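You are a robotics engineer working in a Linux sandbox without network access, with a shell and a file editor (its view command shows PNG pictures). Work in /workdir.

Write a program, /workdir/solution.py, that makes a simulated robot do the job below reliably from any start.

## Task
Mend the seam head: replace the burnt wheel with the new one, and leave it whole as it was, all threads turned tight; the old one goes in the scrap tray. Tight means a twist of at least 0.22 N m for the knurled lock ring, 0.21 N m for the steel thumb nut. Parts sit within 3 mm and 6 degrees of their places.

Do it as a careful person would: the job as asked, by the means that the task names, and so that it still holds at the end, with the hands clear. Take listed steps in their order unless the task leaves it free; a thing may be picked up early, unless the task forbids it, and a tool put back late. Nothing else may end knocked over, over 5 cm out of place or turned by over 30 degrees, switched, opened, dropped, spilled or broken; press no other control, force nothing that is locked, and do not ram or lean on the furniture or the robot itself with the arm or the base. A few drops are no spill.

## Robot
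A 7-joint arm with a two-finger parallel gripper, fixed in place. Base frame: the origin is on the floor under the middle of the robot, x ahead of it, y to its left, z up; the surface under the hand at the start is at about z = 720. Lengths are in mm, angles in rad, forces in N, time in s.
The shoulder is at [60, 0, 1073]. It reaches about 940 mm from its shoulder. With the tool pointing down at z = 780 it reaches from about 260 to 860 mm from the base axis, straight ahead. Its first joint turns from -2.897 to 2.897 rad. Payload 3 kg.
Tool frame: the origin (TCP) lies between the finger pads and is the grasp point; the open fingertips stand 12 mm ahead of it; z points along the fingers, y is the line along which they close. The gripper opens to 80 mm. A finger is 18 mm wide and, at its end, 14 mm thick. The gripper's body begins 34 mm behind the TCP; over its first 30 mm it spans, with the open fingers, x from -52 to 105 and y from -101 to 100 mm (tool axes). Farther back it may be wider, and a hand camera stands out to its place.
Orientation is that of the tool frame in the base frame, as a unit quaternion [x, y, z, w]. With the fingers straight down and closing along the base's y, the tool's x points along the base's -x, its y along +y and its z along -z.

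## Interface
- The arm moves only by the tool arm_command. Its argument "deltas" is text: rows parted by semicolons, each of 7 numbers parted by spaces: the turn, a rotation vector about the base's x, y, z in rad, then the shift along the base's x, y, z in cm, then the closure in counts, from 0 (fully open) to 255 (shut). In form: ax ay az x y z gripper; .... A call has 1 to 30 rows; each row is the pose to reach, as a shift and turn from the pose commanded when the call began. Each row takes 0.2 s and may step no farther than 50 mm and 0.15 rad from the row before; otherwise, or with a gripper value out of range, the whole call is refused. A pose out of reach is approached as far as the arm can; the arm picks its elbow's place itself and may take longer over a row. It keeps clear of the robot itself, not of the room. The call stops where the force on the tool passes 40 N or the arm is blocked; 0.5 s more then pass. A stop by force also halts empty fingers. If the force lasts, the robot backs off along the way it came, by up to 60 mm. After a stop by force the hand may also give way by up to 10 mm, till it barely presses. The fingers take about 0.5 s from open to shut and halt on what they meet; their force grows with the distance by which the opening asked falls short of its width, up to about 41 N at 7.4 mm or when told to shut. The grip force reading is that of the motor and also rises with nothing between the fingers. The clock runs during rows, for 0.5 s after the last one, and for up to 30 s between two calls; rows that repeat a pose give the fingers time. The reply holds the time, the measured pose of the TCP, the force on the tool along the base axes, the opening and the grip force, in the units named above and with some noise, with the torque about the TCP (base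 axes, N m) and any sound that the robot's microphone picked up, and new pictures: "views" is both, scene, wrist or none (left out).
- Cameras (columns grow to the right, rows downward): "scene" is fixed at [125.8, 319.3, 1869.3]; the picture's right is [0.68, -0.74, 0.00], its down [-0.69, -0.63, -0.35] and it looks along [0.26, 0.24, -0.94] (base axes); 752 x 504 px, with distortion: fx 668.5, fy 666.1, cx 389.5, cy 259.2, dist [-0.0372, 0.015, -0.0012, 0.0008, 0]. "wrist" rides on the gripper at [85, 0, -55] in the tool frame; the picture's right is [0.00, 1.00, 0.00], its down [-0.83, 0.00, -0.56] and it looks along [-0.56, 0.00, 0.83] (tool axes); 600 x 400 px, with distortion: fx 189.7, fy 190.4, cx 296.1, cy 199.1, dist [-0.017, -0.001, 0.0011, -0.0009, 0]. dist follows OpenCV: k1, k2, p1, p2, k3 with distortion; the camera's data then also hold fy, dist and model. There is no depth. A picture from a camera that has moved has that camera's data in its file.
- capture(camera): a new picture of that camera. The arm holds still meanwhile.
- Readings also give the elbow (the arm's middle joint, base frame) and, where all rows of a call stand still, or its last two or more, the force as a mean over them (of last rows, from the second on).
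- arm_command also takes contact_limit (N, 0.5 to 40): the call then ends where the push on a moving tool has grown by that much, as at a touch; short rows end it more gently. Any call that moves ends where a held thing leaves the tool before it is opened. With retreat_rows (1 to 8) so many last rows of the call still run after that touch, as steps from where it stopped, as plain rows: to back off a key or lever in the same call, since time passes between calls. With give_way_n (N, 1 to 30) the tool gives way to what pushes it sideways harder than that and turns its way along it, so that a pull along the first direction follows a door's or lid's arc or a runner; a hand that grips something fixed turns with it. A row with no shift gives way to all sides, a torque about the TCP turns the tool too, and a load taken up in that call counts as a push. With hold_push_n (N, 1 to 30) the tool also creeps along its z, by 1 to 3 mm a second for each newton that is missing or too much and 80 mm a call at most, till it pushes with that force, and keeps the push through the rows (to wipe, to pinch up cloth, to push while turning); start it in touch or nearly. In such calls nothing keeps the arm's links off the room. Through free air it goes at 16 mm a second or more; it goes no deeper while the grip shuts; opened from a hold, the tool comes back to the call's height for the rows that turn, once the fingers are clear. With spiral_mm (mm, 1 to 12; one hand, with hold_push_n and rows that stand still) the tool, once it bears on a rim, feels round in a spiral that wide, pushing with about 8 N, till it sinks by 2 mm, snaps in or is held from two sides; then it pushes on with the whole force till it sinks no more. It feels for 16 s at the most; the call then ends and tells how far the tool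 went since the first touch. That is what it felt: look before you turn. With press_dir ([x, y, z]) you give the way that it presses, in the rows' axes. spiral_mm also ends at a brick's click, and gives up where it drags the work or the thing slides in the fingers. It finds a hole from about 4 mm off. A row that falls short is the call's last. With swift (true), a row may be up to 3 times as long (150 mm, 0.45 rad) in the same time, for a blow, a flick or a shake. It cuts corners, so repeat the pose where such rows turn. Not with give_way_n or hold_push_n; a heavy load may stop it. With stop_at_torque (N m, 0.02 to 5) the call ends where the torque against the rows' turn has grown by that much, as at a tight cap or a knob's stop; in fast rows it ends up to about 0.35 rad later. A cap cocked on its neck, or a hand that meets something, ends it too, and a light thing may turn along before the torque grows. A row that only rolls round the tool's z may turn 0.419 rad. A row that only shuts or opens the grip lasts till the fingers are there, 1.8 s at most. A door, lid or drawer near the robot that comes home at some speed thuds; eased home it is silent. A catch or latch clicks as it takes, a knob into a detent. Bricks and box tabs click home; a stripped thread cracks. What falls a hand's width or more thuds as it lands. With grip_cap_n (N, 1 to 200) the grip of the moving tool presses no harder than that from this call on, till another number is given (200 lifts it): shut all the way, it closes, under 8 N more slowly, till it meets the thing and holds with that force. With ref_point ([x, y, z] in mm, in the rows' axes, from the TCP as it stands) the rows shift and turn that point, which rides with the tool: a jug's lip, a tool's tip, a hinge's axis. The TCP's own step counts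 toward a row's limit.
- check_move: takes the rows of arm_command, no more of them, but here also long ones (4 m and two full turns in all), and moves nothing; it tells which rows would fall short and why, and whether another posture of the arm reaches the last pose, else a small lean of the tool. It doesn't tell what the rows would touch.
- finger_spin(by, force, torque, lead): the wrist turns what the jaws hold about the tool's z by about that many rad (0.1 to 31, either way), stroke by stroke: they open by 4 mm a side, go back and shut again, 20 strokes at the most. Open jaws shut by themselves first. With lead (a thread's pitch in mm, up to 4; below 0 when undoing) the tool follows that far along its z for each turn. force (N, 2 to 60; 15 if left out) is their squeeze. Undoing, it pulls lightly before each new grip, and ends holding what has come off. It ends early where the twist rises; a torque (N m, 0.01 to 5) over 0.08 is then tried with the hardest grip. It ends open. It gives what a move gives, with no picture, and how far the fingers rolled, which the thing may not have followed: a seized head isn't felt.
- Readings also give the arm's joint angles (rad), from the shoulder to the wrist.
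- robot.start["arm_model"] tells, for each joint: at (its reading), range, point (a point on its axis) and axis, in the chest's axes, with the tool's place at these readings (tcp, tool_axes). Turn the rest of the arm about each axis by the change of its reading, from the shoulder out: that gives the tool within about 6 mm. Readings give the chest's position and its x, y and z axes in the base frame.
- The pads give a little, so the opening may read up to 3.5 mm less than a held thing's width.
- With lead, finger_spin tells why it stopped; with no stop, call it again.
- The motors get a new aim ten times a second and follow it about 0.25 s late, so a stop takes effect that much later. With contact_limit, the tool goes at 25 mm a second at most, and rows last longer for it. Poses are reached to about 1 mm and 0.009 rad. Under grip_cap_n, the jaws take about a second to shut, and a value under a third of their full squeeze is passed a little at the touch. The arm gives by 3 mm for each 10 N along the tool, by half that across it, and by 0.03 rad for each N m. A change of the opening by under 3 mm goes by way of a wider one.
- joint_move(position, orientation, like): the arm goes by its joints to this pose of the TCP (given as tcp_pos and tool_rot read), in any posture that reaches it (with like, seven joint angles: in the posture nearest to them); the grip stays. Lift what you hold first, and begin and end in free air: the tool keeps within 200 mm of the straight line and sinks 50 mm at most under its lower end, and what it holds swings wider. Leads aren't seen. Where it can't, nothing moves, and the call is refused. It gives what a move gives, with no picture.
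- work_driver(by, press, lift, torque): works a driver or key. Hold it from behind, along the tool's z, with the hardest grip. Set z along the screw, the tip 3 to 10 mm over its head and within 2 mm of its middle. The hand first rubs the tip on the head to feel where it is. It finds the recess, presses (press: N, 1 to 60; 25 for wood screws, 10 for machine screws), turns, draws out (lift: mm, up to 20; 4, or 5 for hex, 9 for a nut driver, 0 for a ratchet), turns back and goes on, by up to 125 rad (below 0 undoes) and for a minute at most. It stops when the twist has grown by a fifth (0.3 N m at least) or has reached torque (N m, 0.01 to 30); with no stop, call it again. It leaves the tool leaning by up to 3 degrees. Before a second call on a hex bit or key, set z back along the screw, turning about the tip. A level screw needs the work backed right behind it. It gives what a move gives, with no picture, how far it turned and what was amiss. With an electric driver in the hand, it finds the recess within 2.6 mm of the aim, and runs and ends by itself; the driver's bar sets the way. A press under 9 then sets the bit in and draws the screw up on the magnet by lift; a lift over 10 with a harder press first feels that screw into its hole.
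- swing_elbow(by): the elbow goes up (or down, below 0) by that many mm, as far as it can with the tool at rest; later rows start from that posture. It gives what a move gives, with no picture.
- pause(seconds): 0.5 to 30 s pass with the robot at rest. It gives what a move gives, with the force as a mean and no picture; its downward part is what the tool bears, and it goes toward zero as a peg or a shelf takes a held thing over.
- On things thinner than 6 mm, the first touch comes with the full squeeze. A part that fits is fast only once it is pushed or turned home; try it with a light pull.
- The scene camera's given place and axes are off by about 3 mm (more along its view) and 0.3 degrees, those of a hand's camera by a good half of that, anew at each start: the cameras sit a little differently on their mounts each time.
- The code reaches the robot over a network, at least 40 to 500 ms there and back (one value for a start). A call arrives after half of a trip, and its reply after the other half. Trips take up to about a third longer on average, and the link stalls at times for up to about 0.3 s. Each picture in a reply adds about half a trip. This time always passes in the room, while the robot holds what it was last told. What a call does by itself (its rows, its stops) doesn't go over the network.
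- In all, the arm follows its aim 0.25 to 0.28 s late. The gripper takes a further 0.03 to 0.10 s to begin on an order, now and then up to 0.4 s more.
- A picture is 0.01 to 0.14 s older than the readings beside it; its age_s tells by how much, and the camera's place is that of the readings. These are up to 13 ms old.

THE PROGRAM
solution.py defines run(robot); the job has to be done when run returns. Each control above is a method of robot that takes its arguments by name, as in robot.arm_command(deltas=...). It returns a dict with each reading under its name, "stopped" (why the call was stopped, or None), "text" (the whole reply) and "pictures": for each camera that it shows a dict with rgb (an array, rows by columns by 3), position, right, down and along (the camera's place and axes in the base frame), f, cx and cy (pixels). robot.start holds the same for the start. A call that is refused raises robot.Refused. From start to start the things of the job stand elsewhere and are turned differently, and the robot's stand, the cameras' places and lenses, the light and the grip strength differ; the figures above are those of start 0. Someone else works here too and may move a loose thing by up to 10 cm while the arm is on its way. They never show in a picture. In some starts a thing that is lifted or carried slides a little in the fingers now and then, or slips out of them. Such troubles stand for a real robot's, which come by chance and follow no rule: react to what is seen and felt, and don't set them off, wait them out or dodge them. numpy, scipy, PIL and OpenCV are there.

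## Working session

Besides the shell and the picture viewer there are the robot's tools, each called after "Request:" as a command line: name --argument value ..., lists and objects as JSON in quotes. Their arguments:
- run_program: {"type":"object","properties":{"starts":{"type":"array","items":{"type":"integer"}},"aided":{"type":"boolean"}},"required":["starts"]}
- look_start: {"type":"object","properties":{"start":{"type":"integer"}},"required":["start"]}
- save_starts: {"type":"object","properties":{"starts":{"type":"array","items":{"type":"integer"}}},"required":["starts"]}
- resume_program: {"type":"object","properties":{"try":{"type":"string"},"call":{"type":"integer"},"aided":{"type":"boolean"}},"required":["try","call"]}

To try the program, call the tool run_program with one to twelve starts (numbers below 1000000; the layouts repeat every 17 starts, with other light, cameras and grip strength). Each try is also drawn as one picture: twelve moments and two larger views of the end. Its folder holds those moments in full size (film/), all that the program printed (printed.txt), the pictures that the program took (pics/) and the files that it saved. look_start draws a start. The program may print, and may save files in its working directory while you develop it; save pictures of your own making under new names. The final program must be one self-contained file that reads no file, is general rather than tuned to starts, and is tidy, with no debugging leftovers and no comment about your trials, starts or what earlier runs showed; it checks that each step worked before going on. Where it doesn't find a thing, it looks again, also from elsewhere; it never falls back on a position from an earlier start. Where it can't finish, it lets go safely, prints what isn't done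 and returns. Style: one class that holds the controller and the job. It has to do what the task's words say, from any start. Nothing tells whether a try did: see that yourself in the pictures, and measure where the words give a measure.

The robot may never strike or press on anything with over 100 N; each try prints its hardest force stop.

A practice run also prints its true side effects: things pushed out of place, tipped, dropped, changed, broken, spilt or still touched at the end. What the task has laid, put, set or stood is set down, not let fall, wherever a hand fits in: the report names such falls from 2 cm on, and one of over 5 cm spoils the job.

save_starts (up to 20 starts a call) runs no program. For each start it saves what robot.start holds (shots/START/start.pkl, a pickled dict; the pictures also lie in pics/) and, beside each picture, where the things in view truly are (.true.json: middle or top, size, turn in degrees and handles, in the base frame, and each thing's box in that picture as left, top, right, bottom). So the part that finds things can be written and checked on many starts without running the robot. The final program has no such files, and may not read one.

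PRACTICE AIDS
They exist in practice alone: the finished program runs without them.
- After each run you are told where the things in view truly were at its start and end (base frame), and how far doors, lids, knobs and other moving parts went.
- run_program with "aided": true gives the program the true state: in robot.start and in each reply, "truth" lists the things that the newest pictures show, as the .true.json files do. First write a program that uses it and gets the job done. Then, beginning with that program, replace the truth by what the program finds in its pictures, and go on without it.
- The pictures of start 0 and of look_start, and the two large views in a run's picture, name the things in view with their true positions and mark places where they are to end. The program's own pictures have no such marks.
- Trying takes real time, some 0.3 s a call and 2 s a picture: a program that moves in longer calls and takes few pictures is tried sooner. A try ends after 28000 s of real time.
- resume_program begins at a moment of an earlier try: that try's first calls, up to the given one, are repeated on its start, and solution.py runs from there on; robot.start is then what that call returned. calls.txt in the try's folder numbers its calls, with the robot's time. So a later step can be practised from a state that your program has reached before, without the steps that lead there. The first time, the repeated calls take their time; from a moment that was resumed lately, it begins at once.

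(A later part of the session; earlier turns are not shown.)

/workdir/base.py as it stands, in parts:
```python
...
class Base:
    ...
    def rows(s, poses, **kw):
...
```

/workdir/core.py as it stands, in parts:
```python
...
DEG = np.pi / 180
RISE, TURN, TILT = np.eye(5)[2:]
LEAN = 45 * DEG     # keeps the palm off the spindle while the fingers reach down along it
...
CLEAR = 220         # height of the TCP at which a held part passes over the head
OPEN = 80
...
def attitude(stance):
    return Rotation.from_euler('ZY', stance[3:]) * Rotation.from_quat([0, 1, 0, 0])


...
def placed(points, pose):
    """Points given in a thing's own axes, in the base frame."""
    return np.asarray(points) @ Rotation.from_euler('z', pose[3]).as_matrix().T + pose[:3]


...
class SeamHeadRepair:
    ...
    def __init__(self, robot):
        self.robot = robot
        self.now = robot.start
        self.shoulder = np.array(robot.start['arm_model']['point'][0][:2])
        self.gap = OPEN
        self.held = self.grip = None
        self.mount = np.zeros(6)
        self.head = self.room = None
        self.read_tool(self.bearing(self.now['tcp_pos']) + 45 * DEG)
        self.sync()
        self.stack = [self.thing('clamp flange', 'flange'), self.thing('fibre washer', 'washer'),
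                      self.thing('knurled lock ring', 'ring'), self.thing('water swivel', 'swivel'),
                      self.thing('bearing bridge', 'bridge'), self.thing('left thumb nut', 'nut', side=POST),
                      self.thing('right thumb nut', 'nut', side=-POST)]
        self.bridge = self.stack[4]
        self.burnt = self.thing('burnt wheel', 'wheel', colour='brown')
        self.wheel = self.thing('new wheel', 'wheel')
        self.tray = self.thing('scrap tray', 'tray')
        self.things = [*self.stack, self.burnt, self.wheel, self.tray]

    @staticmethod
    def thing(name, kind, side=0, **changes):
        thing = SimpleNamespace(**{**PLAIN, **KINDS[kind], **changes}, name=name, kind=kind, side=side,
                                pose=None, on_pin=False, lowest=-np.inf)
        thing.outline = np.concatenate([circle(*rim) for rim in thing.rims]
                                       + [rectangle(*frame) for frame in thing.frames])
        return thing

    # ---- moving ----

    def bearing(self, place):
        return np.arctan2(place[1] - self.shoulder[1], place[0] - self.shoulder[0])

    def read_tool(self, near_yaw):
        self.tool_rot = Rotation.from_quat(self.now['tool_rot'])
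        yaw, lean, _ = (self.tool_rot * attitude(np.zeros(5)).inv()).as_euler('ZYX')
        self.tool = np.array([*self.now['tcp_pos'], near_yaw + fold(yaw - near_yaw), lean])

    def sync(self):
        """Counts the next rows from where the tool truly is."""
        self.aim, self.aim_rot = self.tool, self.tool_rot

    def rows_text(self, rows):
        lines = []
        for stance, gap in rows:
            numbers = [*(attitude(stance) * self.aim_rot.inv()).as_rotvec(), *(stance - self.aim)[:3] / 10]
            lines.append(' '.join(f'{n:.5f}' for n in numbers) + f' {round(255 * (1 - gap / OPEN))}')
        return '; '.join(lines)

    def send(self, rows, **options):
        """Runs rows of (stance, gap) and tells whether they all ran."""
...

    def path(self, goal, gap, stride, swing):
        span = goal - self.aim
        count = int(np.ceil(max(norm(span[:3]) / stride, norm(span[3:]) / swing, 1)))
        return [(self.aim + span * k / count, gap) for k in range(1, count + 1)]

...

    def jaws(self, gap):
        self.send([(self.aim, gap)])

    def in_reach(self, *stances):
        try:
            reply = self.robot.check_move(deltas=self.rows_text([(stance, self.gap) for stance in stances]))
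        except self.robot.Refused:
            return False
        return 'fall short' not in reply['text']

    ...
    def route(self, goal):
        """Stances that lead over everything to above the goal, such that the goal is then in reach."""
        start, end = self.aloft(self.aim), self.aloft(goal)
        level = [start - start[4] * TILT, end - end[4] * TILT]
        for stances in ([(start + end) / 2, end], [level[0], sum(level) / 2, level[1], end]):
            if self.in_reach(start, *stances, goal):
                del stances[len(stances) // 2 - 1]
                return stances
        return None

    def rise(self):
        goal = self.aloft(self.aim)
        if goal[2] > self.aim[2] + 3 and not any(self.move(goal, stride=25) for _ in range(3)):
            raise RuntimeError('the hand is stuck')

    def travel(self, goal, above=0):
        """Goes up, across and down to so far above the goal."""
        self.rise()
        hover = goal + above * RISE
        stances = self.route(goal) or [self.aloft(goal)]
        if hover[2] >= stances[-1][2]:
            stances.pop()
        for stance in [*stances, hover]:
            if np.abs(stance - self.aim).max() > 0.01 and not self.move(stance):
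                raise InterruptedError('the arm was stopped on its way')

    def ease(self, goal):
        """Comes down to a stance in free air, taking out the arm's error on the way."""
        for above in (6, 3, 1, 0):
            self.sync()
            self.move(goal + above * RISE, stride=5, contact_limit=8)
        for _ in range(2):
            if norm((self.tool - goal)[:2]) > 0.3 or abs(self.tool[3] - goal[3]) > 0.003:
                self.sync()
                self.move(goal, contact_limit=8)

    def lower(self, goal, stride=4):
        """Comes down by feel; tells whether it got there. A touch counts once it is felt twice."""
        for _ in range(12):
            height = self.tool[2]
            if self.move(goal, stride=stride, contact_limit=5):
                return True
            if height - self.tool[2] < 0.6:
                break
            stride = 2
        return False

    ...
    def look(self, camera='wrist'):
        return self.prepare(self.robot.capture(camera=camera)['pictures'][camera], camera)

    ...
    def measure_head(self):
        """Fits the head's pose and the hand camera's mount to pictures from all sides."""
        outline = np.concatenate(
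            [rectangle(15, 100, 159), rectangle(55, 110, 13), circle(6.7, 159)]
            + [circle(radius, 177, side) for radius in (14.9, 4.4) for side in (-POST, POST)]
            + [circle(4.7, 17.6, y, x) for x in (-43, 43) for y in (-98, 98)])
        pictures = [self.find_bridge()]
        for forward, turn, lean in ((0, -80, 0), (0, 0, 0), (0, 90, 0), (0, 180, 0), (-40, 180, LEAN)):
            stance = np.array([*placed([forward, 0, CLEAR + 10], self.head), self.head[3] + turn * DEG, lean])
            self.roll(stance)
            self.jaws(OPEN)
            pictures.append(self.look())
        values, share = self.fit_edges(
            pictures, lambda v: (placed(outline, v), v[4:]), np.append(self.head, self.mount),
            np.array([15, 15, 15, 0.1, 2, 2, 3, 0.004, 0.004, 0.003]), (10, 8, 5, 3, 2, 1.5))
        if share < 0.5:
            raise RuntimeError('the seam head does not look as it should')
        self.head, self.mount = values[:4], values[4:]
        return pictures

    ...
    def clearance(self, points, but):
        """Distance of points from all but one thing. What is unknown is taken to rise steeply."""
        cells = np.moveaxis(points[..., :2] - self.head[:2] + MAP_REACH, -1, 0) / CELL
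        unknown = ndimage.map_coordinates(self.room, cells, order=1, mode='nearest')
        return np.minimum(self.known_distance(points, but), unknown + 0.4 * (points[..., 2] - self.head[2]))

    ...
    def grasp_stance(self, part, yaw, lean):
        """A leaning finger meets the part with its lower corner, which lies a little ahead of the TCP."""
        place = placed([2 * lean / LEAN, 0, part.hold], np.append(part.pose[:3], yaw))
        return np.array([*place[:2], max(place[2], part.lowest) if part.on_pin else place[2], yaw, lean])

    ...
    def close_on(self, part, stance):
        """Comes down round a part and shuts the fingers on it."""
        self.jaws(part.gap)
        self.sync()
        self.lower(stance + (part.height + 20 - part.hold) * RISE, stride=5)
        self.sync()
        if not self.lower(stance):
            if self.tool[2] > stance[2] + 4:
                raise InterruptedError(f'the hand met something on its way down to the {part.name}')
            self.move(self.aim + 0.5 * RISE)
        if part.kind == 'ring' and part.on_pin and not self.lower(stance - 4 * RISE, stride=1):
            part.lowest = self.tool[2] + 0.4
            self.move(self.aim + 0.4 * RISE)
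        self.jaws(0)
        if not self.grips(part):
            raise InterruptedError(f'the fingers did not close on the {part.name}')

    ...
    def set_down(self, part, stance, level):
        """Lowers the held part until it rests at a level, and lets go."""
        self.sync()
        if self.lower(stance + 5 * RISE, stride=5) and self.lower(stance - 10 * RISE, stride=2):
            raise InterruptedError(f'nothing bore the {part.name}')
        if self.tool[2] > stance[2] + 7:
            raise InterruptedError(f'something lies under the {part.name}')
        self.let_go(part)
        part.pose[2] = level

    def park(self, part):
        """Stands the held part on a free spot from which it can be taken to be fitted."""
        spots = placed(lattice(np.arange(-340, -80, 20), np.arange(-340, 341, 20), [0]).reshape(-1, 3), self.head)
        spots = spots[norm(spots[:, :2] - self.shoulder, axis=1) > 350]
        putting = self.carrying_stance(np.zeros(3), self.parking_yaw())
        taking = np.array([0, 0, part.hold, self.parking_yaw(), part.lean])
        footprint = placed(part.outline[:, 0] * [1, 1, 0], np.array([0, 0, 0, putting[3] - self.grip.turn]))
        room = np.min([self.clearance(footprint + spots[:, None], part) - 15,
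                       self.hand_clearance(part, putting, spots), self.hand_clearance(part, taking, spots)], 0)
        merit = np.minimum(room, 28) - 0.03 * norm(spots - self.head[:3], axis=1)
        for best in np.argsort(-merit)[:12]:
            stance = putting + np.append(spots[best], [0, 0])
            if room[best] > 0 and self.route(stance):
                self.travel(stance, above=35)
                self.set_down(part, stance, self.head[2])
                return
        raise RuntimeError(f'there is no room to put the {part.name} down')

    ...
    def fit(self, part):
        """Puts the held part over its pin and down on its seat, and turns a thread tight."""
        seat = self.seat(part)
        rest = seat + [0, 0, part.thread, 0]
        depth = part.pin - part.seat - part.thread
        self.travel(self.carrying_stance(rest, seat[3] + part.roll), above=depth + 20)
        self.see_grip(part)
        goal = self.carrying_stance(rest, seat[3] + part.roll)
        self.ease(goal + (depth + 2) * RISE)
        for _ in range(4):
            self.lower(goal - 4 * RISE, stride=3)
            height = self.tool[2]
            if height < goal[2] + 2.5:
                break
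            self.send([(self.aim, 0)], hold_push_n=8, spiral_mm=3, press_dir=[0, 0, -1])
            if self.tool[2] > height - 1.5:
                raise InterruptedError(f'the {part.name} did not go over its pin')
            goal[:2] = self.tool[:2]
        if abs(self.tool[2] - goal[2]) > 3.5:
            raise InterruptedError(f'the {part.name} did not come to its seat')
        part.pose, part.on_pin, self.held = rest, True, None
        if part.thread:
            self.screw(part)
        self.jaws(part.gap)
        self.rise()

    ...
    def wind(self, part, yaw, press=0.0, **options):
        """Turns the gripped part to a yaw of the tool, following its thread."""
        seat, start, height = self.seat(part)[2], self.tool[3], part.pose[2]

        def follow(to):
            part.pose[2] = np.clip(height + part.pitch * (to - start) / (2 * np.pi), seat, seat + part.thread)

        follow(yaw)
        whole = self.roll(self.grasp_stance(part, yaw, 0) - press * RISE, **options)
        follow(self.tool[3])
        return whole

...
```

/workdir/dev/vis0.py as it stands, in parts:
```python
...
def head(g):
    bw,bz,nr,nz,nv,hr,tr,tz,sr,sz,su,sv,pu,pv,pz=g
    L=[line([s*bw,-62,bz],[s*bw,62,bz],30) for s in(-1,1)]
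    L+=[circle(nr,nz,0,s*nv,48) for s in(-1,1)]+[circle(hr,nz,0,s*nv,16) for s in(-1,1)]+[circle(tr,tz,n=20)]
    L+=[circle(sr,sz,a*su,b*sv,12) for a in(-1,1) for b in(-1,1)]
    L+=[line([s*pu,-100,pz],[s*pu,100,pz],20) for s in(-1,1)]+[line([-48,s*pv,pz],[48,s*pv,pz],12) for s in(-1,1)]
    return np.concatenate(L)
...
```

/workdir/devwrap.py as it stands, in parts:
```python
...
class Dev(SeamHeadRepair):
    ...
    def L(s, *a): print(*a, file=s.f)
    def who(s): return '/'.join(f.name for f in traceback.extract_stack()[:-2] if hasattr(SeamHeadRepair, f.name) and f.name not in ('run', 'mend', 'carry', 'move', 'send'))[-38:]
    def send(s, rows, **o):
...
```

Request:
run_program --starts '[2,6]' --aided true

```text
start 2: the program ran to its end; ended at 273 s after 167 calls; force stops 0; side effects: none; picture: runs/018_start2/film.png
truly, at the start (base frame, mm): new wheel middle [667.0, 198.0, 731.0], turned 162.0 degrees; clamp flange middle [650.0, 0.0, 808.0], turned -90.0 degrees; fibre washer middle [650.0, 0.0, 818.0], turned -90.0 degrees; water swivel middle [650.0, 0.0, 854.0], turned -90.0 degrees; bearing bridge middle [650.0, 0.0, 873.0], turned -90.0 degrees; knurled lock ring middle [650.0, 0.0, 831.0], turned -90.0 degrees; steel thumb nut middle [650.0, 85.0, 888.0], turned -90.0 degrees; steel thumb nut middle [650.0, -85.0, 888.0], turned -90.0 degrees; burnt wheel middle [650.0, 0.0, 791.0], turned -90.0 degrees; scrap tray top [555.0, -237.0, 724.0], turned -119.0 degrees
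truly, at the end (base frame, mm): new wheel middle [667.0, 198.0, 731.0], turned 162.0 degrees; clamp flange middle [650.0, 0.0, 808.0], turned -90.0 degrees; fibre washer middle [650.0, 0.0, 818.0], turned -90.0 degrees; water swivel middle [650.0, 0.0, 854.0], turned -90.0 degrees; bearing bridge middle [650.0, 0.0, 873.0], turned -90.0 degrees; knurled lock ring middle [650.0, 0.0, 831.0], turned -90.0 degrees; steel thumb nut middle [650.0, 85.0, 888.0], turned -90.0 degrees; steel thumb nut middle [650.0, -85.0, 888.0], turned -90.0 degrees; burnt wheel middle [650.0, 0.0, 791.0], turned -90.0 degrees; scrap tray top [555.0, -237.0, 724.0], turned -119.0 degrees; leaflet middle [859.0, 99.0, 853.0], turned -96.0 degrees; scrap tray middle [555.0, -237.0, 732.0], turned -119.0 degrees
would fall short: row 2 (row 2: joint 7 at its end (1 is at the shoulder); short by 1.0 mm and 1.03 rad; another posture of the arm reaches the last pose)
would fall short: row 9, 10, 11 (row 9: joint 7 at its end (1 is at the shoulder); short by 0.0 mm and 1.833 rad; another posture of the arm reaches the last pose)
every row is in reach
[216.4, 52.1, 1352.5] [0.644, 0.316, -0.675, 2.037, 0.258, 0.871, -1.747]
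clock: 11.9
tcp_pos: [649.1, 0.0, 960.7]
tool_rot: [0.707, -0.707, 0.0, -0.001]
contact_force: [0.7, 0.8, 0.2]
torque: [0.01, 0.01, 0.02]
gripper_width: 79.9
finger_force: 0.1
joint angles: [0.358, 0.267, -0.372, 2.04, 0.129, 0.853, -1.66]
elbow: [217.8, 26.5, 1357.7]
out of reach, approached as far as the arm can: row 1
chest position: [-0.1, 0.1, 1073.2]
chest axes: [[1.0, 0.0, 0.0], [0.0, 1.0, 0.0], [0.0, 0.0, 1.0]]
plain xy rms [1.53 0.9  0.77] z [20.88  1.06  0.48] yaw [0.19 0.11 0.11] mean [ 0.33 -0.14  0.11]
slow xy rms [1.11 0.81 0.7 ] z [20.36  0.39  0.55] yaw [0.22 0.12 0.12] mean [ 0.2  -0.25 -0.27]
dither xy rms [1.56 0.63 0.7 ] z [20.2   0.38  0.76] yaw [0.18 0.09 0.12] mean [ 0.01 -0.15  0.21]
gain1 xy rms [1.59 0.99 0.59 0.68 0.59 0.7  0.83] z [20.31  0.69  0.62  0.5   0.7   0.32  0.85] yaw [0.23 0.15 0.19 0.22 0.27 0.14 0.13] mean [0.22 0.11 0.26]
[[-0.63 -0.19 -0.63 -1.09 -0.53 -0.19 -0.43  0.61  0.57 -0.19 -0.43  0.01  1.17  0.01]
 [ 0.85 -0.84  0.25  0.86 -0.15 -0.24 -0.65 -0.24  0.45 -0.04  0.45  0.66  0.15 -0.04]
 [ 0.45  0.44  0.85  0.14 -0.45 -0.16 -0.25 -0.06  0.55 -0.26  0.45  0.74  0.05  0.54]]
gain.5 xy rms [1.97 1.43 0.68 0.76 0.56 0.74 0.86] z [20.71  0.65  0.45  0.3   0.29  0.43  0.55] yaw [0.23 0.11 0.13 0.17 0.23 0.22 0.23] mean [0.19 0.25 0.1 ]
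[[-1.57  1.58 -0.27  0.28  0.03 -0.72 -0.17  0.48 -0.17  0.38 -0.17 -0.72 -0.07 -0.32]
 [ 0.89  0.11 -0.01 -1.09 -0.21 -0.29 -0.21 -0.39 -0.21 -0.29  0.49  0.61 -0.11  1.11]
 [-0.94 -2.17 -1.84 -1.47 -0.14 -0.27  0.76 -0.67 -0.24  0.53 -0.54 -0.47 -0.04  0.73]]

start 6: the program ran to its end; ended at 231 s after 167 calls; force stops 0; side effects: none; picture: runs/018_start6/film.png
truly, at the start (base frame, mm): new wheel middle [713.0, 353.0, 731.0], turned 43.0 degrees; clamp flange middle [650.0, 150.0, 808.0], turned -90.0 degrees; fibre washer middle [650.0, 150.0, 818.0], turned -90.0 degrees; water swivel middle [650.0, 150.0, 854.0], turned -90.0 degrees; bearing bridge middle [650.0, 150.0, 873.0], turned -90.0 degrees; knurled lock ring middle [650.0, 150.0, 831.0], turned -90.0 degrees; steel thumb nut middle [650.0, 235.0, 888.0], turned -90.0 degrees; steel thumb nut middle [650.0, 65.0, 888.0], turned -90.0 degrees; burnt wheel middle [650.0, 150.0, 791.0], turned -90.0 degrees; scrap tray top [711.0, -38.0, 724.0], turned -87.0 degrees
truly, at the end (base frame, mm): new wheel middle [713.0, 353.0, 731.0], turned 43.0 degrees; clamp flange middle [650.0, 150.0, 808.0], turned -90.0 degrees; fibre washer middle [650.0, 150.0, 818.0], turned -90.0 degrees; water swivel middle [650.0, 150.0, 854.0], turned -90.0 degrees; bearing bridge middle [650.0, 150.0, 873.0], turned -90.0 degrees; knurled lock ring middle [650.0, 150.0, 831.0], turned -90.0 degrees; steel thumb nut middle [650.0, 235.0, 888.0], turned -90.0 degrees; steel thumb nut middle [650.0, 65.0, 888.0], turned -90.0 degrees; burnt wheel middle [650.0, 150.0, 791.0], turned -90.0 degrees; scrap tray top [711.0, -38.0, 724.0], turned -87.0 degrees; scrap tray middle [711.0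, -38.0, 732.0], turned -87.0 degrees; leaflet middle [927.0, 340.0, 853.0], turned -95.0 degrees
would fall short: row 2 (row 2: joint 7 at its end (1 is at the shoulder); short by 1.0 mm and 1.03 rad; another posture of the arm reaches the last pose)
would fall short: row 9, 10, 11 (row 9: joint 7 at its end (1 is at the shoulder); short by 0.0 mm and 1.833 rad; another posture of the arm reaches the last pose)
every row is in reach
[223.3, 128.1, 1323.6] [1.033, 0.543, -1.127, 2.0, 0.595, 0.984, -1.96]
clock: 10.5
tcp_pos: [650.5, 0.0, 960.1]
tool_rot: [0.708, -0.707, -0.001, -0.001]
contact_force: [1.3, -0.4, 0.3]
torque: [0.04, -0.02, -0.02]
gripper_width: 79.9
finger_force: 0.1
joint angles: [0.756, 0.358, -0.799, 2.025, 0.332, 0.888, -1.796]
elbow: [218.6, 69.5, 1349.7]
out of reach, approached as far as the arm can: row 1
chest position: [-0.0, -0.0, 1073.0]
chest axes: [[1.0, 0.0, 0.0001], [0.0, 1.0, 0.0], [-0.0001, 0.0, 1.0]]
plain xy rms [1.4  1.43 1.2 ] z [19.37  0.46  0.65] yaw [0.19 0.09 0.09] mean [ 0.46  0.55 -0.23]
slow xy rms [1.66 0.76 0.91] z [19.58  0.81  0.6 ] yaw [0.21 0.08 0.08] mean [0.26 0.23 0.36]
dither xy rms [1.77 0.97 1.  ] z [20.46  0.39  0.59] yaw [0.16 0.16 0.16] mean [-0.06 -0.23  0.29]
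gain1 xy rms [1.58 1.15 0.81 0.67 0.54 1.04 1.51] z [19.73  0.61  0.49  0.62  0.45  0.35  0.63] yaw [0.21 0.1  0.15 0.1  0.26 0.22 0.22] mean [-0.09 -0.28  0.07]
[[ 0.07 -0.29 -0.53  0.61  0.17 -0.09  0.17 -0.19  0.17 -0.19  0.27 -0.19  0.07 -0.19]
 [ 2.95 -1.74  0.55  0.36 -0.55  0.06  0.45  0.46  0.55  0.46 -0.75 -1.74 -0.65 -1.74]
 [-0.15  0.34  0.05 -0.26  0.05 -0.06  0.15  0.04  0.15 -0.06 -0.25  0.84 -1.05  1.64]]
gain.5 xy rms [2.4  1.58 0.72 0.62 0.73 0.59 1.13] z [20.19  0.75  0.37  0.63  0.8   0.33  0.49] yaw [0.18 0.14 0.16 0.16 0.18 0.21 0.24] mean [ 0.4   0.39 -0.07]
[[-0.17 -0.72 -0.07 -0.92 -0.47 -0.12 -0.47 -0.22  0.13  1.18  0.63 -0.02  0.03  0.08]
 [-3.51  0.81 -2.21 -0.09  0.39 -0.09  0.29 -0.39 -0.51 -0.59  0.39  0.31  0.39  0.31]
 [ 0.36 -0.67 -0.84  0.03 -0.94 -0.17 -0.44  0.33  0.26 -0.47  0.16 -0.77 -0.04  0.43]]
```

```bash
cd /workdir && python3 - <<'E'
s=open('core.py').read()
def rep(a,b):
    global s
    assert s.count(a)==1,a
    s=s.replace(a,b)
def cut(a,b,new):
    global s
    i=s.index(a); k=s.index(b,i); s=s[:i]+new+s[k:]
rep("""            numbers = [*(attitude(stance) * self.aim_rot.inv()).as_rotvec(), *(stance - self.aim)[:3] / 10]
""","""            span = stance - self.aim
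            turn = (attitude(stance) * self.aim_rot.inv()).as_rotvec()
            if turn[2] * span[3] < -1:
                turn *= 1 - 2 * np.pi / norm(turn)
            numbers = [*turn, *span[:3] / 10]
""")
cut("    def path(self","    def jaws(",'''    @staticmethod
    def path(start, goal, gap, stride=45, swing=0.13):
        span = goal - start
        count = int(np.ceil(max(norm(span[:3]) / stride, norm(span[3:]) / swing, 1)))
        return [(start + span * k / count, gap) for k in range(1, count + 1)]

    def follow(self, rows, **options):
        return all(self.send(rows[k:k + 30], **options) for k in range(0, len(rows), 30))

    def move(self, goal, stride=45, **options):
        return self.follow(self.path(self.aim, goal, self.gap, stride), **options)

    def roll(self, goal, gap, swing=0.4, then=(), **options):
        """Turns about the upright tool's axis, in long rows where the robot takes them."""
        start = np.array([*goal[:2], max(self.aim[2], goal[2] - 1), self.aim[3], 0])
        try:
            return self.follow([(start, gap), *self.path(start, goal, gap, swing=swing), *then], **options)
        except self.robot.Refused:
            return self.follow([(start, gap), *self.path(start, goal, gap), *then], **options)

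''')
rep("""    def jaws(self, gap):
        self.send([(self.aim, gap)])
""","""    def jaws(self, gap):
        if gap != self.gap or gap and abs(gap - self.now['gripper_width']) > 3:
            self.send([(self.aim, gap)])
""")
cut("        level = [start - start[4]","    def rise(",'''        upright = [start - start[4] * TILT, end - end[4] * TILT, end]
        routes = [[end], upright] if min(start[4], end[4]) > 0.1 else [upright]
        return next((stances for stances in routes if self.in_reach(start, *stances, goal)), None)

    def raise_elbow(self):
        """Brings the elbow back up where it has sunk far out to one side."""
        elbow = np.array(self.now['elbow'])
        aside = norm(elbow[:2] - self.shoulder) * np.sin(self.bearing(elbow) - self.bearing(self.tool))
        if abs(aside) > 200 and abs(self.aim[4]) < 0.1:
            self.now = self.robot.swing_elbow(by=250)
            self.read_tool(self.aim[3])
            self.sync()

''')
rep("""        self.rise()
        hover = goal""","""        self.rise()
        self.raise_elbow()
        hover = goal""")
cut("    def ease(self","    def lower(","")
rep("""        for forward, turn, lean in ((0, -80, 0), (0, 0, 0), (0, 90, 0), (0, 180, 0), (-40, 180, LEAN)):
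            stance = np.array([*placed([forward, 0, CLEAR + 10], self.head), self.head[3] + turn * DEG, lean])
            self.roll(stance)
            self.jaws(OPEN)
            pictures.append(self.look())
""","""        over = np.append(self.head, 0) + (CLEAR + 10) * RISE
        self.travel(over)
        for turn in (-75, 0, 90, 180):
            stance = over + turn * DEG * TURN
            self.roll(stance, OPEN, then=[(stance, OPEN)] * 2)
            pictures.append(self.look())
        stance = np.array([*placed([-40, 0, CLEAR], self.head), stance[3], 25 * DEG])
        self.follow(self.path(self.aim, stance, OPEN) + [(stance, OPEN)] * 2)
        pictures.append(self.look())
""")
rep("""        self.sync()
        self.lower(stance + (part.height + 20 - part.hold) * RISE, stride=5)
        self.sync()
        if not self.lower(stance):""","""        if not self.lower(stance):""")
rep("""        self.sync()
        if self.lower(stance + 5""","""        if self.lower(stance + 5""")
rep("self.clearance(footprint + spots[:, None], part) - 15","self.clearance(footprint + spots[:, None], part).min(1) - 15")
rep("        self.ease(goal + (depth + 2) * RISE)\n","        self.move(goal + (depth + 8) * RISE, stride=4)\n")
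rep("""        self.jaws(part.gap)
        self.roll(self.grasp_stance(part, yaw, 0))
        self.jaws(0)
""","""        stance = self.grasp_stance(part, yaw, 0)
        self.roll(stance, part.gap, then=[(stance, part.gap), (stance, 0)])
""")
rep("        def follow(to):","        def advance(to):")
rep("        follow(yaw)\n        whole = self.roll(self.grasp_stance(part, yaw, 0) - press * RISE, **options)\n        follow(self.tool[3])","        advance(yaw)\n        whole = self.roll(self.grasp_stance(part, yaw, 0) - press * RISE, 0, **options)\n        advance(self.tool[3])")
open('core.py','w').write(s)
E
cat > dev/ed.py <<'E'
s=open('/workdir/core.py').read()
def rep(a,b):
    global s
    assert s.count(a)==1,(s.count(a),a)
    s=s.replace(a,b)
def cut(a,b,new):
    global s
    assert s.count(a)==1,(s.count(a),a)
    i=s.index(a); k=s.index(b,i); s=s[:i]+new+s[k:]
def save(): open('/workdir/core.py','w').write(s)
E
sed -i "s/('run', 'mend', 'carry', 'move', 'send'))\[-38:\]/('run', 'mend', 'carry', 'move', 'send', 'follow', 'roll'))[-26:]/" devwrap.py
cat core.py devwrap.py > solution.py
```

```text
(no output)
```

Request:
run_program --starts '[2]' --aided true

```text
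start 2: the program ran to its end; ended at 1506 s after 668 calls; force stops 6, the hardest at 40 N; side effects: none; picture: runs/019_start2/film.png
truly, at the start (base frame, mm): new wheel middle [667.0, 198.0, 731.0], turned 162.0 degrees; clamp flange middle [650.0, 0.0, 808.0], turned -90.0 degrees; fibre washer middle [650.0, 0.0, 818.0], turned -90.0 degrees; water swivel middle [650.0, 0.0, 854.0], turned -90.0 degrees; bearing bridge middle [650.0, 0.0, 873.0], turned -90.0 degrees; knurled lock ring middle [650.0, 0.0, 831.0], turned -90.0 degrees; steel thumb nut middle [650.0, 85.0, 888.0], turned -90.0 degrees; steel thumb nut middle [650.0, -85.0, 888.0], turned -90.0 degrees; burnt wheel middle [650.0, 0.0, 791.0], turned -90.0 degrees; scrap tray top [555.0, -237.0, 724.0], turned -119.0 degrees
truly, at the end (base frame, mm): new wheel middle [650.0, 0.0, 791.0], turned -180.0 degrees; clamp flange middle [650.0, 0.0, 808.0], turned -85.0 degrees; fibre washer middle [650.0, 0.0, 818.0], turned -90.0 degrees; water swivel middle [650.0, 0.0, 854.0], turned -94.0 degrees; bearing bridge middle [650.0, 0.0, 873.0], turned -90.0 degrees; knurled lock ring middle [650.0, 0.0, 831.0], turned 47.0 degrees; steel thumb nut middle [650.0, 85.0, 888.0], turned 115.0 degrees; steel thumb nut middle [650.0, -85.0, 888.0], turned 110.0 degrees; burnt wheel middle [555.0, -237.0, 735.0], turned -176.0 degrees; scrap tray top [555.0, -237.0, 724.0], turned -119.0 degrees; scrap tray middle [555.0, -237.0, 732.0], turned -119.0 degrees; leaflet middle [859.0, 99.0, 853.0], turned -96.0 degrees
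Trying again: the fingers lost the knurled lock ring.
Trying again: the fingers did not close on the knurled lock ring.
Trying again: the fingers lost the knurled lock ring.
Trying again: the fingers lost the knurled lock ring.
The seam head is mended.
```

```bash
cd /workdir; grep -E "=====|!!!|HEAD|LOCATE|GRIP|REFUSED|not in reach" runs/019_start2/log.txt | sed 's/  */ /g; s/np.float64//g' | cut -c1-280
```

```text
 LOCATE new wheel True [667.23 196.87 720.51 1.25] err [ 0.23 -1.13 0.51] yaw -0.6 tilt 0
 LOCATE scrap tray True [ 555.34 -235.18 720.51 1.05] err [0.34 1.82 1.01] yaw -0.8 tilt 0
HEAD [650.65 -0.31 720.51 0. ] 0.007566102179693455 [ 3.12 -1.23 1.58] [-0.12 0.09 0.09] err [ 0.65 -0.31 0.51] yaw 0.0 tilt 0
===== right thumb nut park call 16 t 22.1 17:14:12
===== left thumb nut park call 60 t 146.1 17:16:04
===== bearing bridge park call 101 t 257.8 17:18:12
===== water swivel park call 119 t 288.4 17:18:42
===== knurled lock ring park call 136 t 315.8 17:19:04
===== fibre washer park call 193 t 460.0 17:21:04
===== clamp flange park call 211 t 497.7 17:21:26
===== burnt wheel park call 228 t 531.5 17:21:49
===== burnt wheel scrap call 245 t 566.6 17:22:18
 LOCATE burnt wheel True [ 390.81 -200.02 720.51 -1.55] err [ 0.81 -0.02 0.51] yaw 1.0 tilt 0
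 LOCATE scrap tray True [ 555.16 -237.29 720.51 1.06] err [ 0.16 -0.29 1.01] yaw -0.2 tilt 0
===== new wheel fit call 266 t 599.9 17:22:43
 LOCATE new wheel True [668.04 198.01 720.5 1.29] err [1.04 0.01 0.5 ] yaw 1.7 tilt 0
 GRIP new wheel (array([-0.33, -1.42, -0.25, -0.01, 0. ]), (0.926605504587156)) namespace(offset=array([-16.76, 1.41, 19.23]), turn=(1.5905333515056985), lean=(0.7858030389536637)) err [ 0.84 -0.65 0.76] yaw 0.6 tilt 0
===== clamp flange fit call 296 t 651.7 17:23:19
 LOCATE clamp flange True [452.15 260.03 720.5 -1.57] err [1.15 0.03 0.5 ] yaw -4.8 tilt 0
 GRIP clamp flange (array([ 0.22, -0.68, -0.45, -0. , 0. ]), (0.9868421052631579)) namespace(offset=array([-9.1 , 0.68, 14.72]), turn=(3.14933178882422), lean=(0.7858252083204318)) err [ 1.29 -0.77 0.36] yaw -5.1 tilt 0
===== fibre washer fit call 319 t 695.1 17:23:56
 LOCATE fibre washer True [551.23 239.75 720.51 -1.57] err [ 0.23 -0.25 1.01] yaw -0.0 tilt 0
 GRIP fibre washer (array([-0.22, 0.75, -0.11, -0. , 0. ]), (0.9571428571428572)) namespace(offset=array([-9.2 , -0.75, 13.85]), turn=(3.142574211393764), lean=(0.7774995400879688)) err [ 0.46 -0.1 0.28] yaw 0.1 tilt 0
===== knurled lock ring fit call 338 t 731.4 17:24:22
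 LOCATE knurled lock ring True [450.95 161.1 720.51 -1.18] err [0.95 0.1 1.01] yaw 44.6 tilt 0
 GRIP knurled lock ring (array([ 0.31, 0.81, -0.03, -0. , 0. ]), (0.835820895522388)) namespace(offset=array([-0.12, -0.6 , 20.23]), turn=(2.7488778561341576), lean=(-0.010826713640059441)) err [ 0.34 0.93 -0.03] yaw 44.9 tilt 0
!!! Trying again: the fingers lost the knurled lock ring.
!!! Trying again: the fingers did not close on the knurled lock ring.
 GRIP knurled lock ring (array([ 0.27, 1.18, 0.04, -0. , 0. ]), (0.8636363636363636)) namespace(offset=array([-0.07, -0.71, 19.16]), turn=(2.7474292259075415), lean=(-0.00037368320159943916)) err [0.38 1.15 0.04] yaw 0.4 tilt 0
!!! Trying again: the fingers lost the knurled lock ring.
!!! Trying again: the fingers lost the knurled lock ring.
 GRIP knurled lock ring (array([ 0.07, 0.78, 0. , -0. , 0. ]), (0.8769230769230769)) namespace(offset=array([-0.06, -0.37, 18.59]), turn=(2.7532505264464158), lean=(0.0010946989696537033)) err [ 0.25 0.68 -0.09] yaw -0.7 tilt 0
===== water swivel fit call 536 t 1200.9 17:33:06
 LOCATE water swivel True [551.89 159.59 720.51 0. ] err [ 0.89 -0.41 0.51] yaw 5.0 tilt 0
 GRIP water swivel (array([ 0.91, -0.14, -0.2 , -0. , 0. ]), (0.8947368421052632)) namespace(offset=array([-0.15, -0.9 , 15.99]), turn=(1.5795671517407583), lean=(0.002035251301050537)) err [1. 0.42 0.71] yaw 4.5 tilt 0
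===== bearing bridge fit call 555 t 1232.1 17:33:42
 LOCATE bearing bridge True [411.89 -0.01 720.51 -0. ] err [ 0.89 -0.01 0.51] yaw -0.1 tilt 0
 GRIP bearing bridge (array([ 0.71, 0.36, 0.11, 0. , -0. ]), (0.9578947368421052)) namespace(offset=array([ 0.83, -0.71, 15.07]), turn=(1.5717976721478488), lean=(-0.003340576672466494)) err [0.28 0.13 0.12] yaw -0.4 tilt 0
===== left thumb nut fit call 574 t 1262.3 17:34:18
 LOCATE left thumb nut True [490.72 79.23 720.51 -1.18] err [0.72 0.23 0.51] yaw 44.4 tilt 0
 GRIP left thumb nut (array([ 0.54, 0. , 0.02, -0. , -0. ]), (0.9)) namespace(offset=array([-0.65, -0.5 , 17.48]), turn=(2.752989068517422), lean=(-0.00605642864902572)) err [0.98 0.41 0.52] yaw 44.2 tilt 0
===== right thumb nut fit call 619 t 1380.6 17:36:44
 LOCATE right thumb nut True [491.76 -80.79 720.51 -1.18] err [0.76 0.21 0.51] yaw 43.7 tilt 0
 GRIP right thumb nut (array([ 0.44, -0.2 , 0.16, 0. , -0. ]), (0.9)) namespace(offset=array([ 0.09, -0.48, 17.63]), turn=(2.7482641006012196), lean=(0.001240180934799258)) err [ 0.01 -0.36 0.17] yaw -44.5 tilt 1
!!! The seam head is mended.
```

```bash
cd /workdir; cat > lg <<'E'
#!/bin/bash
# usage: lg run from to  (call numbers)
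awk -v a=$2 -v b=$3 '/^[0-9]/{n=$1} n>=a && n<=b' runs/$1/log.txt | sed 's/  */ /g; s/np.float64//g; s/\[ /[/g; s/, /,/g; s/stopped in row/ST/; s/: the force on the tool.*//' | cut -c1-${4:-200}
E
chmod +x lg; ./lg 019_start2 137 150; echo; ./lg 019_start2 350 404
```

```text
137 316.9 take_off/jaws [550. 159.7 938.7 90.1 0. ] e [-0.9 1.3 -1.8 0. 0. ] F [-1.0,-0.4,0.2] Tz 0.0 w 54.4 0.0
139 320.1 take_off/travel [650.3 -1.1 939.3 22.7 0.1] e [-0.4 -0.8 -1.2 0.2 0.1] F [0.5,-0.3,-0.5] Tz 0.01 w 54.4 0.1 q [-0.731,0.393,0.766,2.035,-0.356,0.852,-0.159]
140 321.2 take_off/travel [649.5 -0.6 909. 23. 0.1] e [-1.2 -0.3 -1.5 0.4 0.1] F [-0.4,0.1,-0.1] Tz 0.02 w 54.4 0.1 q [-0.696,0.443,0.724,2.051,-0.408,0.794,-0.127]
141 325.3 take_off/close_on/lower [651.3 0.6 848.5 23. 0.1] e [0.6 0.9 -0. 0.4 0.1] F [1.0,-0.4,0.8] Tz 0.0 w 54.4 0.1
142 326.9 take_off/close_on/lower [651.3 0.2 847.7 23. 0.1] e [0.6 0.5 3.2 0.4 0.1] F [0.2,-0.2,0.9] Tz -0.01 w 54.4 0.1 ST 4
143 328.2 take_off/close_on/lower [651.4 0.2 847.7 22.4 0.1] e [0.7 0.5 3.2 -0.1 0.1] F [-1.0,0.7,1.2] Tz -0.02 w 54.4 0.0 ST 2
144 329.3 take_off/close_on [651.5 0.3 849. 22.4 -0.2] e [0.1 0.1 0.9 0. -0.3] F [0.2,0.5,-0.1] Tz 0.0 w 54.4 0.1
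145 331.1 take_off/close_on/jaws [651.2 0.5 848.8 22.4 -0.2] e [-0.2 0.3 0.7 0. -0.3] F [0.5,2.7,-0.7] Tz -0.01 w 40.1 33.9
146 333.4 take_off/unscrew/wind [649.6 -0. 849.4 157.5 -0.4] e [-1.1 0.3 1.3 0. -0.4] F [-3.4,3.0,1.0] Tz -0.02 w 40.4 33.7
147 337.8 take_off/unscrew/regrip [649.2 -0.5 849.6 22.4 -0.2] e [-1.5 -0.2 1.5 -0.1 -0.2] F [-0.5,0.6,0.3] Tz 0.01 w 39.9 33.8
148 340.1 take_off/unscrew/wind [650.4 -0.2 849.8 157.9 0.1] e [-0.3 0.1 1.7 0.3 0.1] F [2.3,0.6,1.1] Tz -0.02 w 39.9 34.6
149 344.1 take_off/unscrew/regrip [650.1 0.3 849.3 22.4 -0.2] e [-0.6 0.6 1.2 -0.1 -0.2] F [-0.5,0.0,-0.2] Tz -0.02 w 40.2 34.2
150 346.3 take_off/unscrew/wind [649.6 -0.1 850.1 157.7 0.2] e [-1.1 0.2 2. 0.2 0.2] F [-0.4,2.6,4.3] Tz 0.01 w 40.2 34.5

351 755.1 fit/travel [650.6 -0.3 938.4 112.4 -0.1] e [0.1 -0.4 -2.1 -0.1 -0.1] F [0.9,-0.1,-1.6] Tz -0.01 w 40.3 34.4 q [-0.913,0.492,0.974,2.023,-0.522,0.899,-1.616]
352 756.9 fit/travel [649.9 0.4 921.7 112.4 -0.6] e [-0.6 0.3 -1. -0.1 -0.2] F [0.2,0.3,-0.3] Tz 0.01 w 40.3 33.9 q [-0.895,0.52,0.948,2.032,-0.545,0.867,-1.604]
 PIC 17 wrist fit/see_grip/see_grip
 GRIP knurled lock ring (array([0.31,0.81,-0.03,-0. ,0. ]),(0.835820895522388)) namespace(offset=array([-0.12,-0.6 ,20.23]),turn=(2.7488778561341576),lean=(-0.010826713640059441)) err [0.34 0.93 -0.03
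354 759.2 fit [650.4 -1.1 911.5 112.4 -0.5] e [0.2 -0.2 0.8 -0.1 0.1] F [0.3,-0.2,-1.3] Tz 0.0 w 40.3 34.1
355 763.9 fit/lower [650. -0.5 859.8 112.4 -0.6] e [-0.2 0.4 11.1 -0.1 0. ] F [0.1,0.7,-1.3] Tz -0.02 w 40.3 34.3 ST 19
356 765.9 fit/lower [650. -0.1 852.9 112.6 -0.9] e [-0.2 0.8 4.2 0.1 -0.3] F [-3.6,-0.1,-0.2] Tz -0.03 w 40.3 34.0 ST 6
357 767.2 fit/lower [650. -0.1 852.9 112.6 -0.9] e [-0.2 0.8 4.2 0.1 -0.3] F [-6.0,-0.1,2.1] Tz 0.02 w 40.3 33.6 ST 2
358 770.6 fit/screw/regrip [651.7 -0.9 852.3 157.6 0.2] e [1. -0.6 0.8 0.1 0.2] F [3.6,2.4,1.1] Tz -0.01 w 40.3 34.3
359 773.3 fit/screw/wind [648.3 -0.8 851.6 22.3 0.5] e [-2.4 -0.5 1.5 -0.2 0.5] F [-12.8,-0.5,5.1] Tz 0.01 w 40.3 34.2
360 777.7 fit/screw/regrip [652. -1. 851.5 157.7 0.1] e [1.3 -0.7 0.6 0.2 0.1] F [0.1,0.2,-0.8] Tz 0.02 w 40.3 34.1
361 780.4 fit/screw/wind [647.9 -0.9 851. 22.5 0.5] e [-2.8 -0.6 1.4 -0. 0.5] F [-14.1,0.1,4.6] Tz 0.04 w 40.3 34.4
362 784.7 fit/screw/regrip [650.8 -0.1 849.9 157.6 0.1] e [0.1 0.2 -0.5 0.1 0.1] F [-0.3,2.8,-0.4] Tz 0.0 w 40.3 34.0
363 787.1 fit/screw/wind [649.4 -0.3 849.3 22.1 -0.1] e [-1.3 0. 0.3 -0.4 -0.1] F [-10.4,3.4,2.9] Tz 0.04 w 40.3 34.0
364 791.5 fit/screw/regrip [651.3 -0.5 849.7 157.7 0.3] e [0.6 -0.2 -0.1 0.2 0.3] F [-0.2,3.5,0.4] Tz 0.0 w 40.3 34.2
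365 793.7 fit/screw/wind [648.4 -0.6 849.1 22.1 0.2] e [-2.3 -0.3 -0.1 -0.4 0.2] F [-13.3,3.6,2.4] Tz -0.03 w 40.3 34.3
366 798.2 fit/screw/regrip [651.7 -0.6 849.3 157.7 0.2] e [1. -0.3 0.1 0.2 0.2] F [0.3,1.9,0.1] Tz -0.02 w 40.3 33.5
367 800.5 fit/screw/wind [648.4 -0.6 848.7 22.3 0.2] e [-2.3 -0.3 0. -0.2 0.2] F [-13.0,2.4,2.8] Tz 0.05 w 40.3 33.8
368 805.3 fit/screw/regrip [652.4 -1.1 847.9 157.7 0.1] e [1.7 -0.8 -0.8 0.2 0.1] F [-0.2,-0.5,0.7] Tz 0.04 w 40.3 33.9
369 807.6 fit/screw/wind [649.1 -2.4 847.7 74. -0.3] e [-1.6 -2.1 -0.4 51.5 -0.3] F [-1.0,-0.7,0.0] Tz 0.03 w 40.3 33.8 ST 6: the torque grew by the a
370 808.9 fit/screw/wind [649.1 -2.4 847.7 72.2 0.2] e [-1.6 -2.1 -0.6 0.5 0.2] F [-7.9,-3.6,2.1] Tz 0.17 w 40.3 33.7
371 810.2 fit/screw/wind [649. -2.3 847.7 69.9 0.2] e [-1.7 -2. -0.6 0.5 0.2] F [-10.6,-3.7,0.0] Tz 0.08 w 40.3 33.2
372 811.5 fit/screw/wind [648.9 -2.3 847.7 67.6 0.2] e [-1.8 -2. -0.6 0.5 0.2] F [-10.0,-6.0,2.2] Tz 0.17 w 40.3 33.3
373 812.8 fit/screw/wind [648.8 -2.2 847.7 65.2 0.2] e [-1.9 -1.9 -0.6 0.4 0.2] F [-10.9,-6.1,3.0] Tz 0.2 w 40.3 33.7
374 814.1 fit/screw/wind [648.7 -2.2 847.7 63.1 0.2] e [-2. -1.9 -0.6 0.6 0.2] F [-7.9,-5.4,2.9] Tz 0.21 w 40.3 33.7
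375 815.4 fit/screw/wind [648.6 -2.1 847.7 60.5 0.2] e [-2.1 -1.8 -0.6 0.3 0.2] F [-7.1,-7.3,1.9] Tz 0.15 w 40.3 33.9
376 816.7 fit/screw/wind [648.7 -2.3 848. 58.3 0.2] e [-2. -2. -0.3 0.4 0.2] F [-7.2,-5.8,-0.2] Tz 0.17 w 40.3 33.9
377 818.0 fit/screw/wind [648.6 -2.2 848. 56.2 0.3] e [-2.1 -1.9 -0.3 0.5 0.3] F [-7.5,-7.5,-0.2] Tz 0.06 w 40.3 33.9
378 820.1 fit/screw/wind [647.7 -1. 847.8 24.6 0.4] e [-3. -0.7 -0.3 2.1 0.4] F [1.3,0.2,-0.6] Tz -0.07 w 40.3 33.8 ST 3: the torque grew by the a
379 821.4 fit/screw/wind [647.7 -0.9 847.8 22.6 0.4] e [-3. -0.6 -0.3 0.1 0.4] F [-9.0,-2.0,2.6] Tz 0.11 w 40.3 33.7
380 825.3 fit/screw/regrip [650.7 -0.1 847.7 157.5 0.2] e [0. 0.2 -0.4 0. 0.2] F [-1.1,-1.7,0.3] Tz 0.04 w 40.3 34.1
381 826.5 fit/screw/wind [650.7 -0.1 847.7 155.2 0.2] e [0. 0.2 -0.4 -0. 0.2] F [-3.5,-0.5,1.6] Tz 0.05 w 40.3 33.8
382 827.8 fit/screw/wind [650.7 -0.1 847.7 153. 0.2] e [0. 0.2 -0.4 0.1 0.2] F [-1.1,-0.4,0.1] Tz -0.03 w 40.3 33.8
383 830.2 fit/screw/wind [650.2 -0.5 847.7 88.1 -0.2] e [-0.5 -0.2 -0.4 65.5 -0.2] F [-1.1,-0.2,0.3] Tz 0.04 w 40.3 34.1 ST 5: the torque grew by the a
384 831.5 fit/screw/wind [650.2 -0.5 847.7 85.5 -0.2] e [-0.5 -0.2 -0.4 -0.2 -0.2] F [-2.9,-2.2,-0.7] Tz 0.02 w 40.3 33.9
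385 832.8 fit/screw/wind [650.2 -0.5 847.7 83.7 -0.2] e [-0.5 -0.2 -0.4 0.2 -0.2] F [-4.4,-0.8,-1.1] Tz 0.0 w 40.3 34.0
386 834.1 fit/screw/wind [649.9 -0.7 847.8 81.2 -0.2] e [-0.8 -0.4 -0.3 0.1 -0.2] F [-4.2,-1.2,-1.7] Tz 0.09 w 40.3 34.5
387 835.7 fit/screw/wind [649.5 -0.3 847.8 22.4 -0.2] e [-1.2 0. -0.3 -0.1 -0.2] F [-3.1,0.2,-0.1] Tz 0.09 w 40.3 33.8
388 839.8 fit/screw/regrip [650.6 -0.2 848.5 157.3 0.1] e [-0.1 0.1 0.4 -0.2 0.1] F [-0.2,0.1,0.3] Tz 0.0 w 40.3 34.1
389 842.0 fit/screw/wind [649.4 -0.4 848. 22.3 0.1] e [-1.3 -0.1 -0.1 -0.2 0.1] F [-7.4,3.3,1.8] Tz -0.08 w 40.3 33.9
390 845.1 fit/screw/regrip [649.3 -0.8 849.2 149.9 0.4] e [-1.4 -0.5 1.1 -7.6 0.4] F [-0.6,-0.1,1.1] Tz -0.01 w 54.5 0.1 ST 8
!!! Trying again: the fingers lost the knurled lock ring.
391 846.3 jaws [649.7 -1.5 848. 151.4 0.3] e [0.4 -0.7 -1.2 1.5 -0.1] F [0.6,-0.3,-0.1] Tz -0.05 w 54.5 0.0
392 848.0 take_off/travel/rise [650.1 -0.8 938.9 151.3 0.3] e [0.8 0. -1.6 1.4 -0.1] F [0.0,-0.6,0.2] Tz 0.0 w 54.5 0.0 q [-0.935,0.501,0.998,2.028,-0.545,0.897,-2.281]
394 852.8 take_off/travel [651.4 -1.1 939.1 24. -0.3] e [0.7 -0.8 -1.4 1.5 -0.3] F [0.4,-0.1,0.1] Tz -0.02 w 54.5 0.1 q [-0.588,0.349,0.611,2.044,-0.264,0.822,-0.244]
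395 853.9 take_off/travel [650.3 -0.5 910.1 24.1 -0.4] e [-0.4 -0.2 -0.4 1.6 -0.4] F [0.9,0.2,0.5] Tz 0.01 w 54.5 0.0 q [-0.565,0.398,0.581,2.059,-0.305,0.764,-0.218]
396 858.4 take_off/close_on/lower [650.4 0.2 847.7 24.1 -0.4] e [-0.3 0.5 -0.8 1.6 -0.4] F [-1.5,-0.5,2.3] Tz 0.03 w 54.5 0.1 ST 16
397 859.5 take_off/close_on/lower [651.2 -0.5 848.7 22.5 0.2] e [0.5 -0.2 0.2 -0. 0.2] F [0.6,0.4,-0.3] Tz 0.01 w 54.5 0.1
398 861.2 take_off/close_on/lower [651.3 -0. 848. 22.6 0.2] e [0.6 0.3 3.5 0.1 0.2] F [0.5,-0.7,0.8] Tz 0.0 w 54.5 0.0 ST 4
399 862.6 take_off/close_on/lower [651.5 -0. 847.9 22.6 0.2] e [0.8 0.3 3.4 0.1 0.2] F [-1.1,0.8,0.7] Tz -0.04 w 54.5 0.1 ST 2
400 863.7 take_off/close_on [651.4 -1.3 847.8 22.6 0.2] e [-0.1 -1.3 -0.5 0. 0. ] F [0.6,0.2,0.4] Tz -0.01 w 54.5 0.1
401 864.8 take_off/close_on/jaws [651. 0.4 847.9 22.6 0.3] e [-0.5 0.4 -0.4 0. 0.1] F [0.4,0.9,0.3] Tz -0.01 w 54.5 0.0 ST 1
!!! Trying again: the fingers did not close on the knurled lock ring.
402 866.4 jaws [651. 0.3 847.9 22.6 0.3] e [0. -0.1 0. 0. 0. ] F [0.4,0.1,0.4] Tz 0.0 w 53.7 0.0
403 868.1 take_off/travel/rise [650.1 2.1 942.1 22.6 0.3] e [-0.9 1.7 1.6 0. 0. ] F [0.2,0.8,-1.0] Tz -0.02 w 53.7 0.0 q [-0.576,0.342,0.606,2.039,-0.257,0.841,-0.216]
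```

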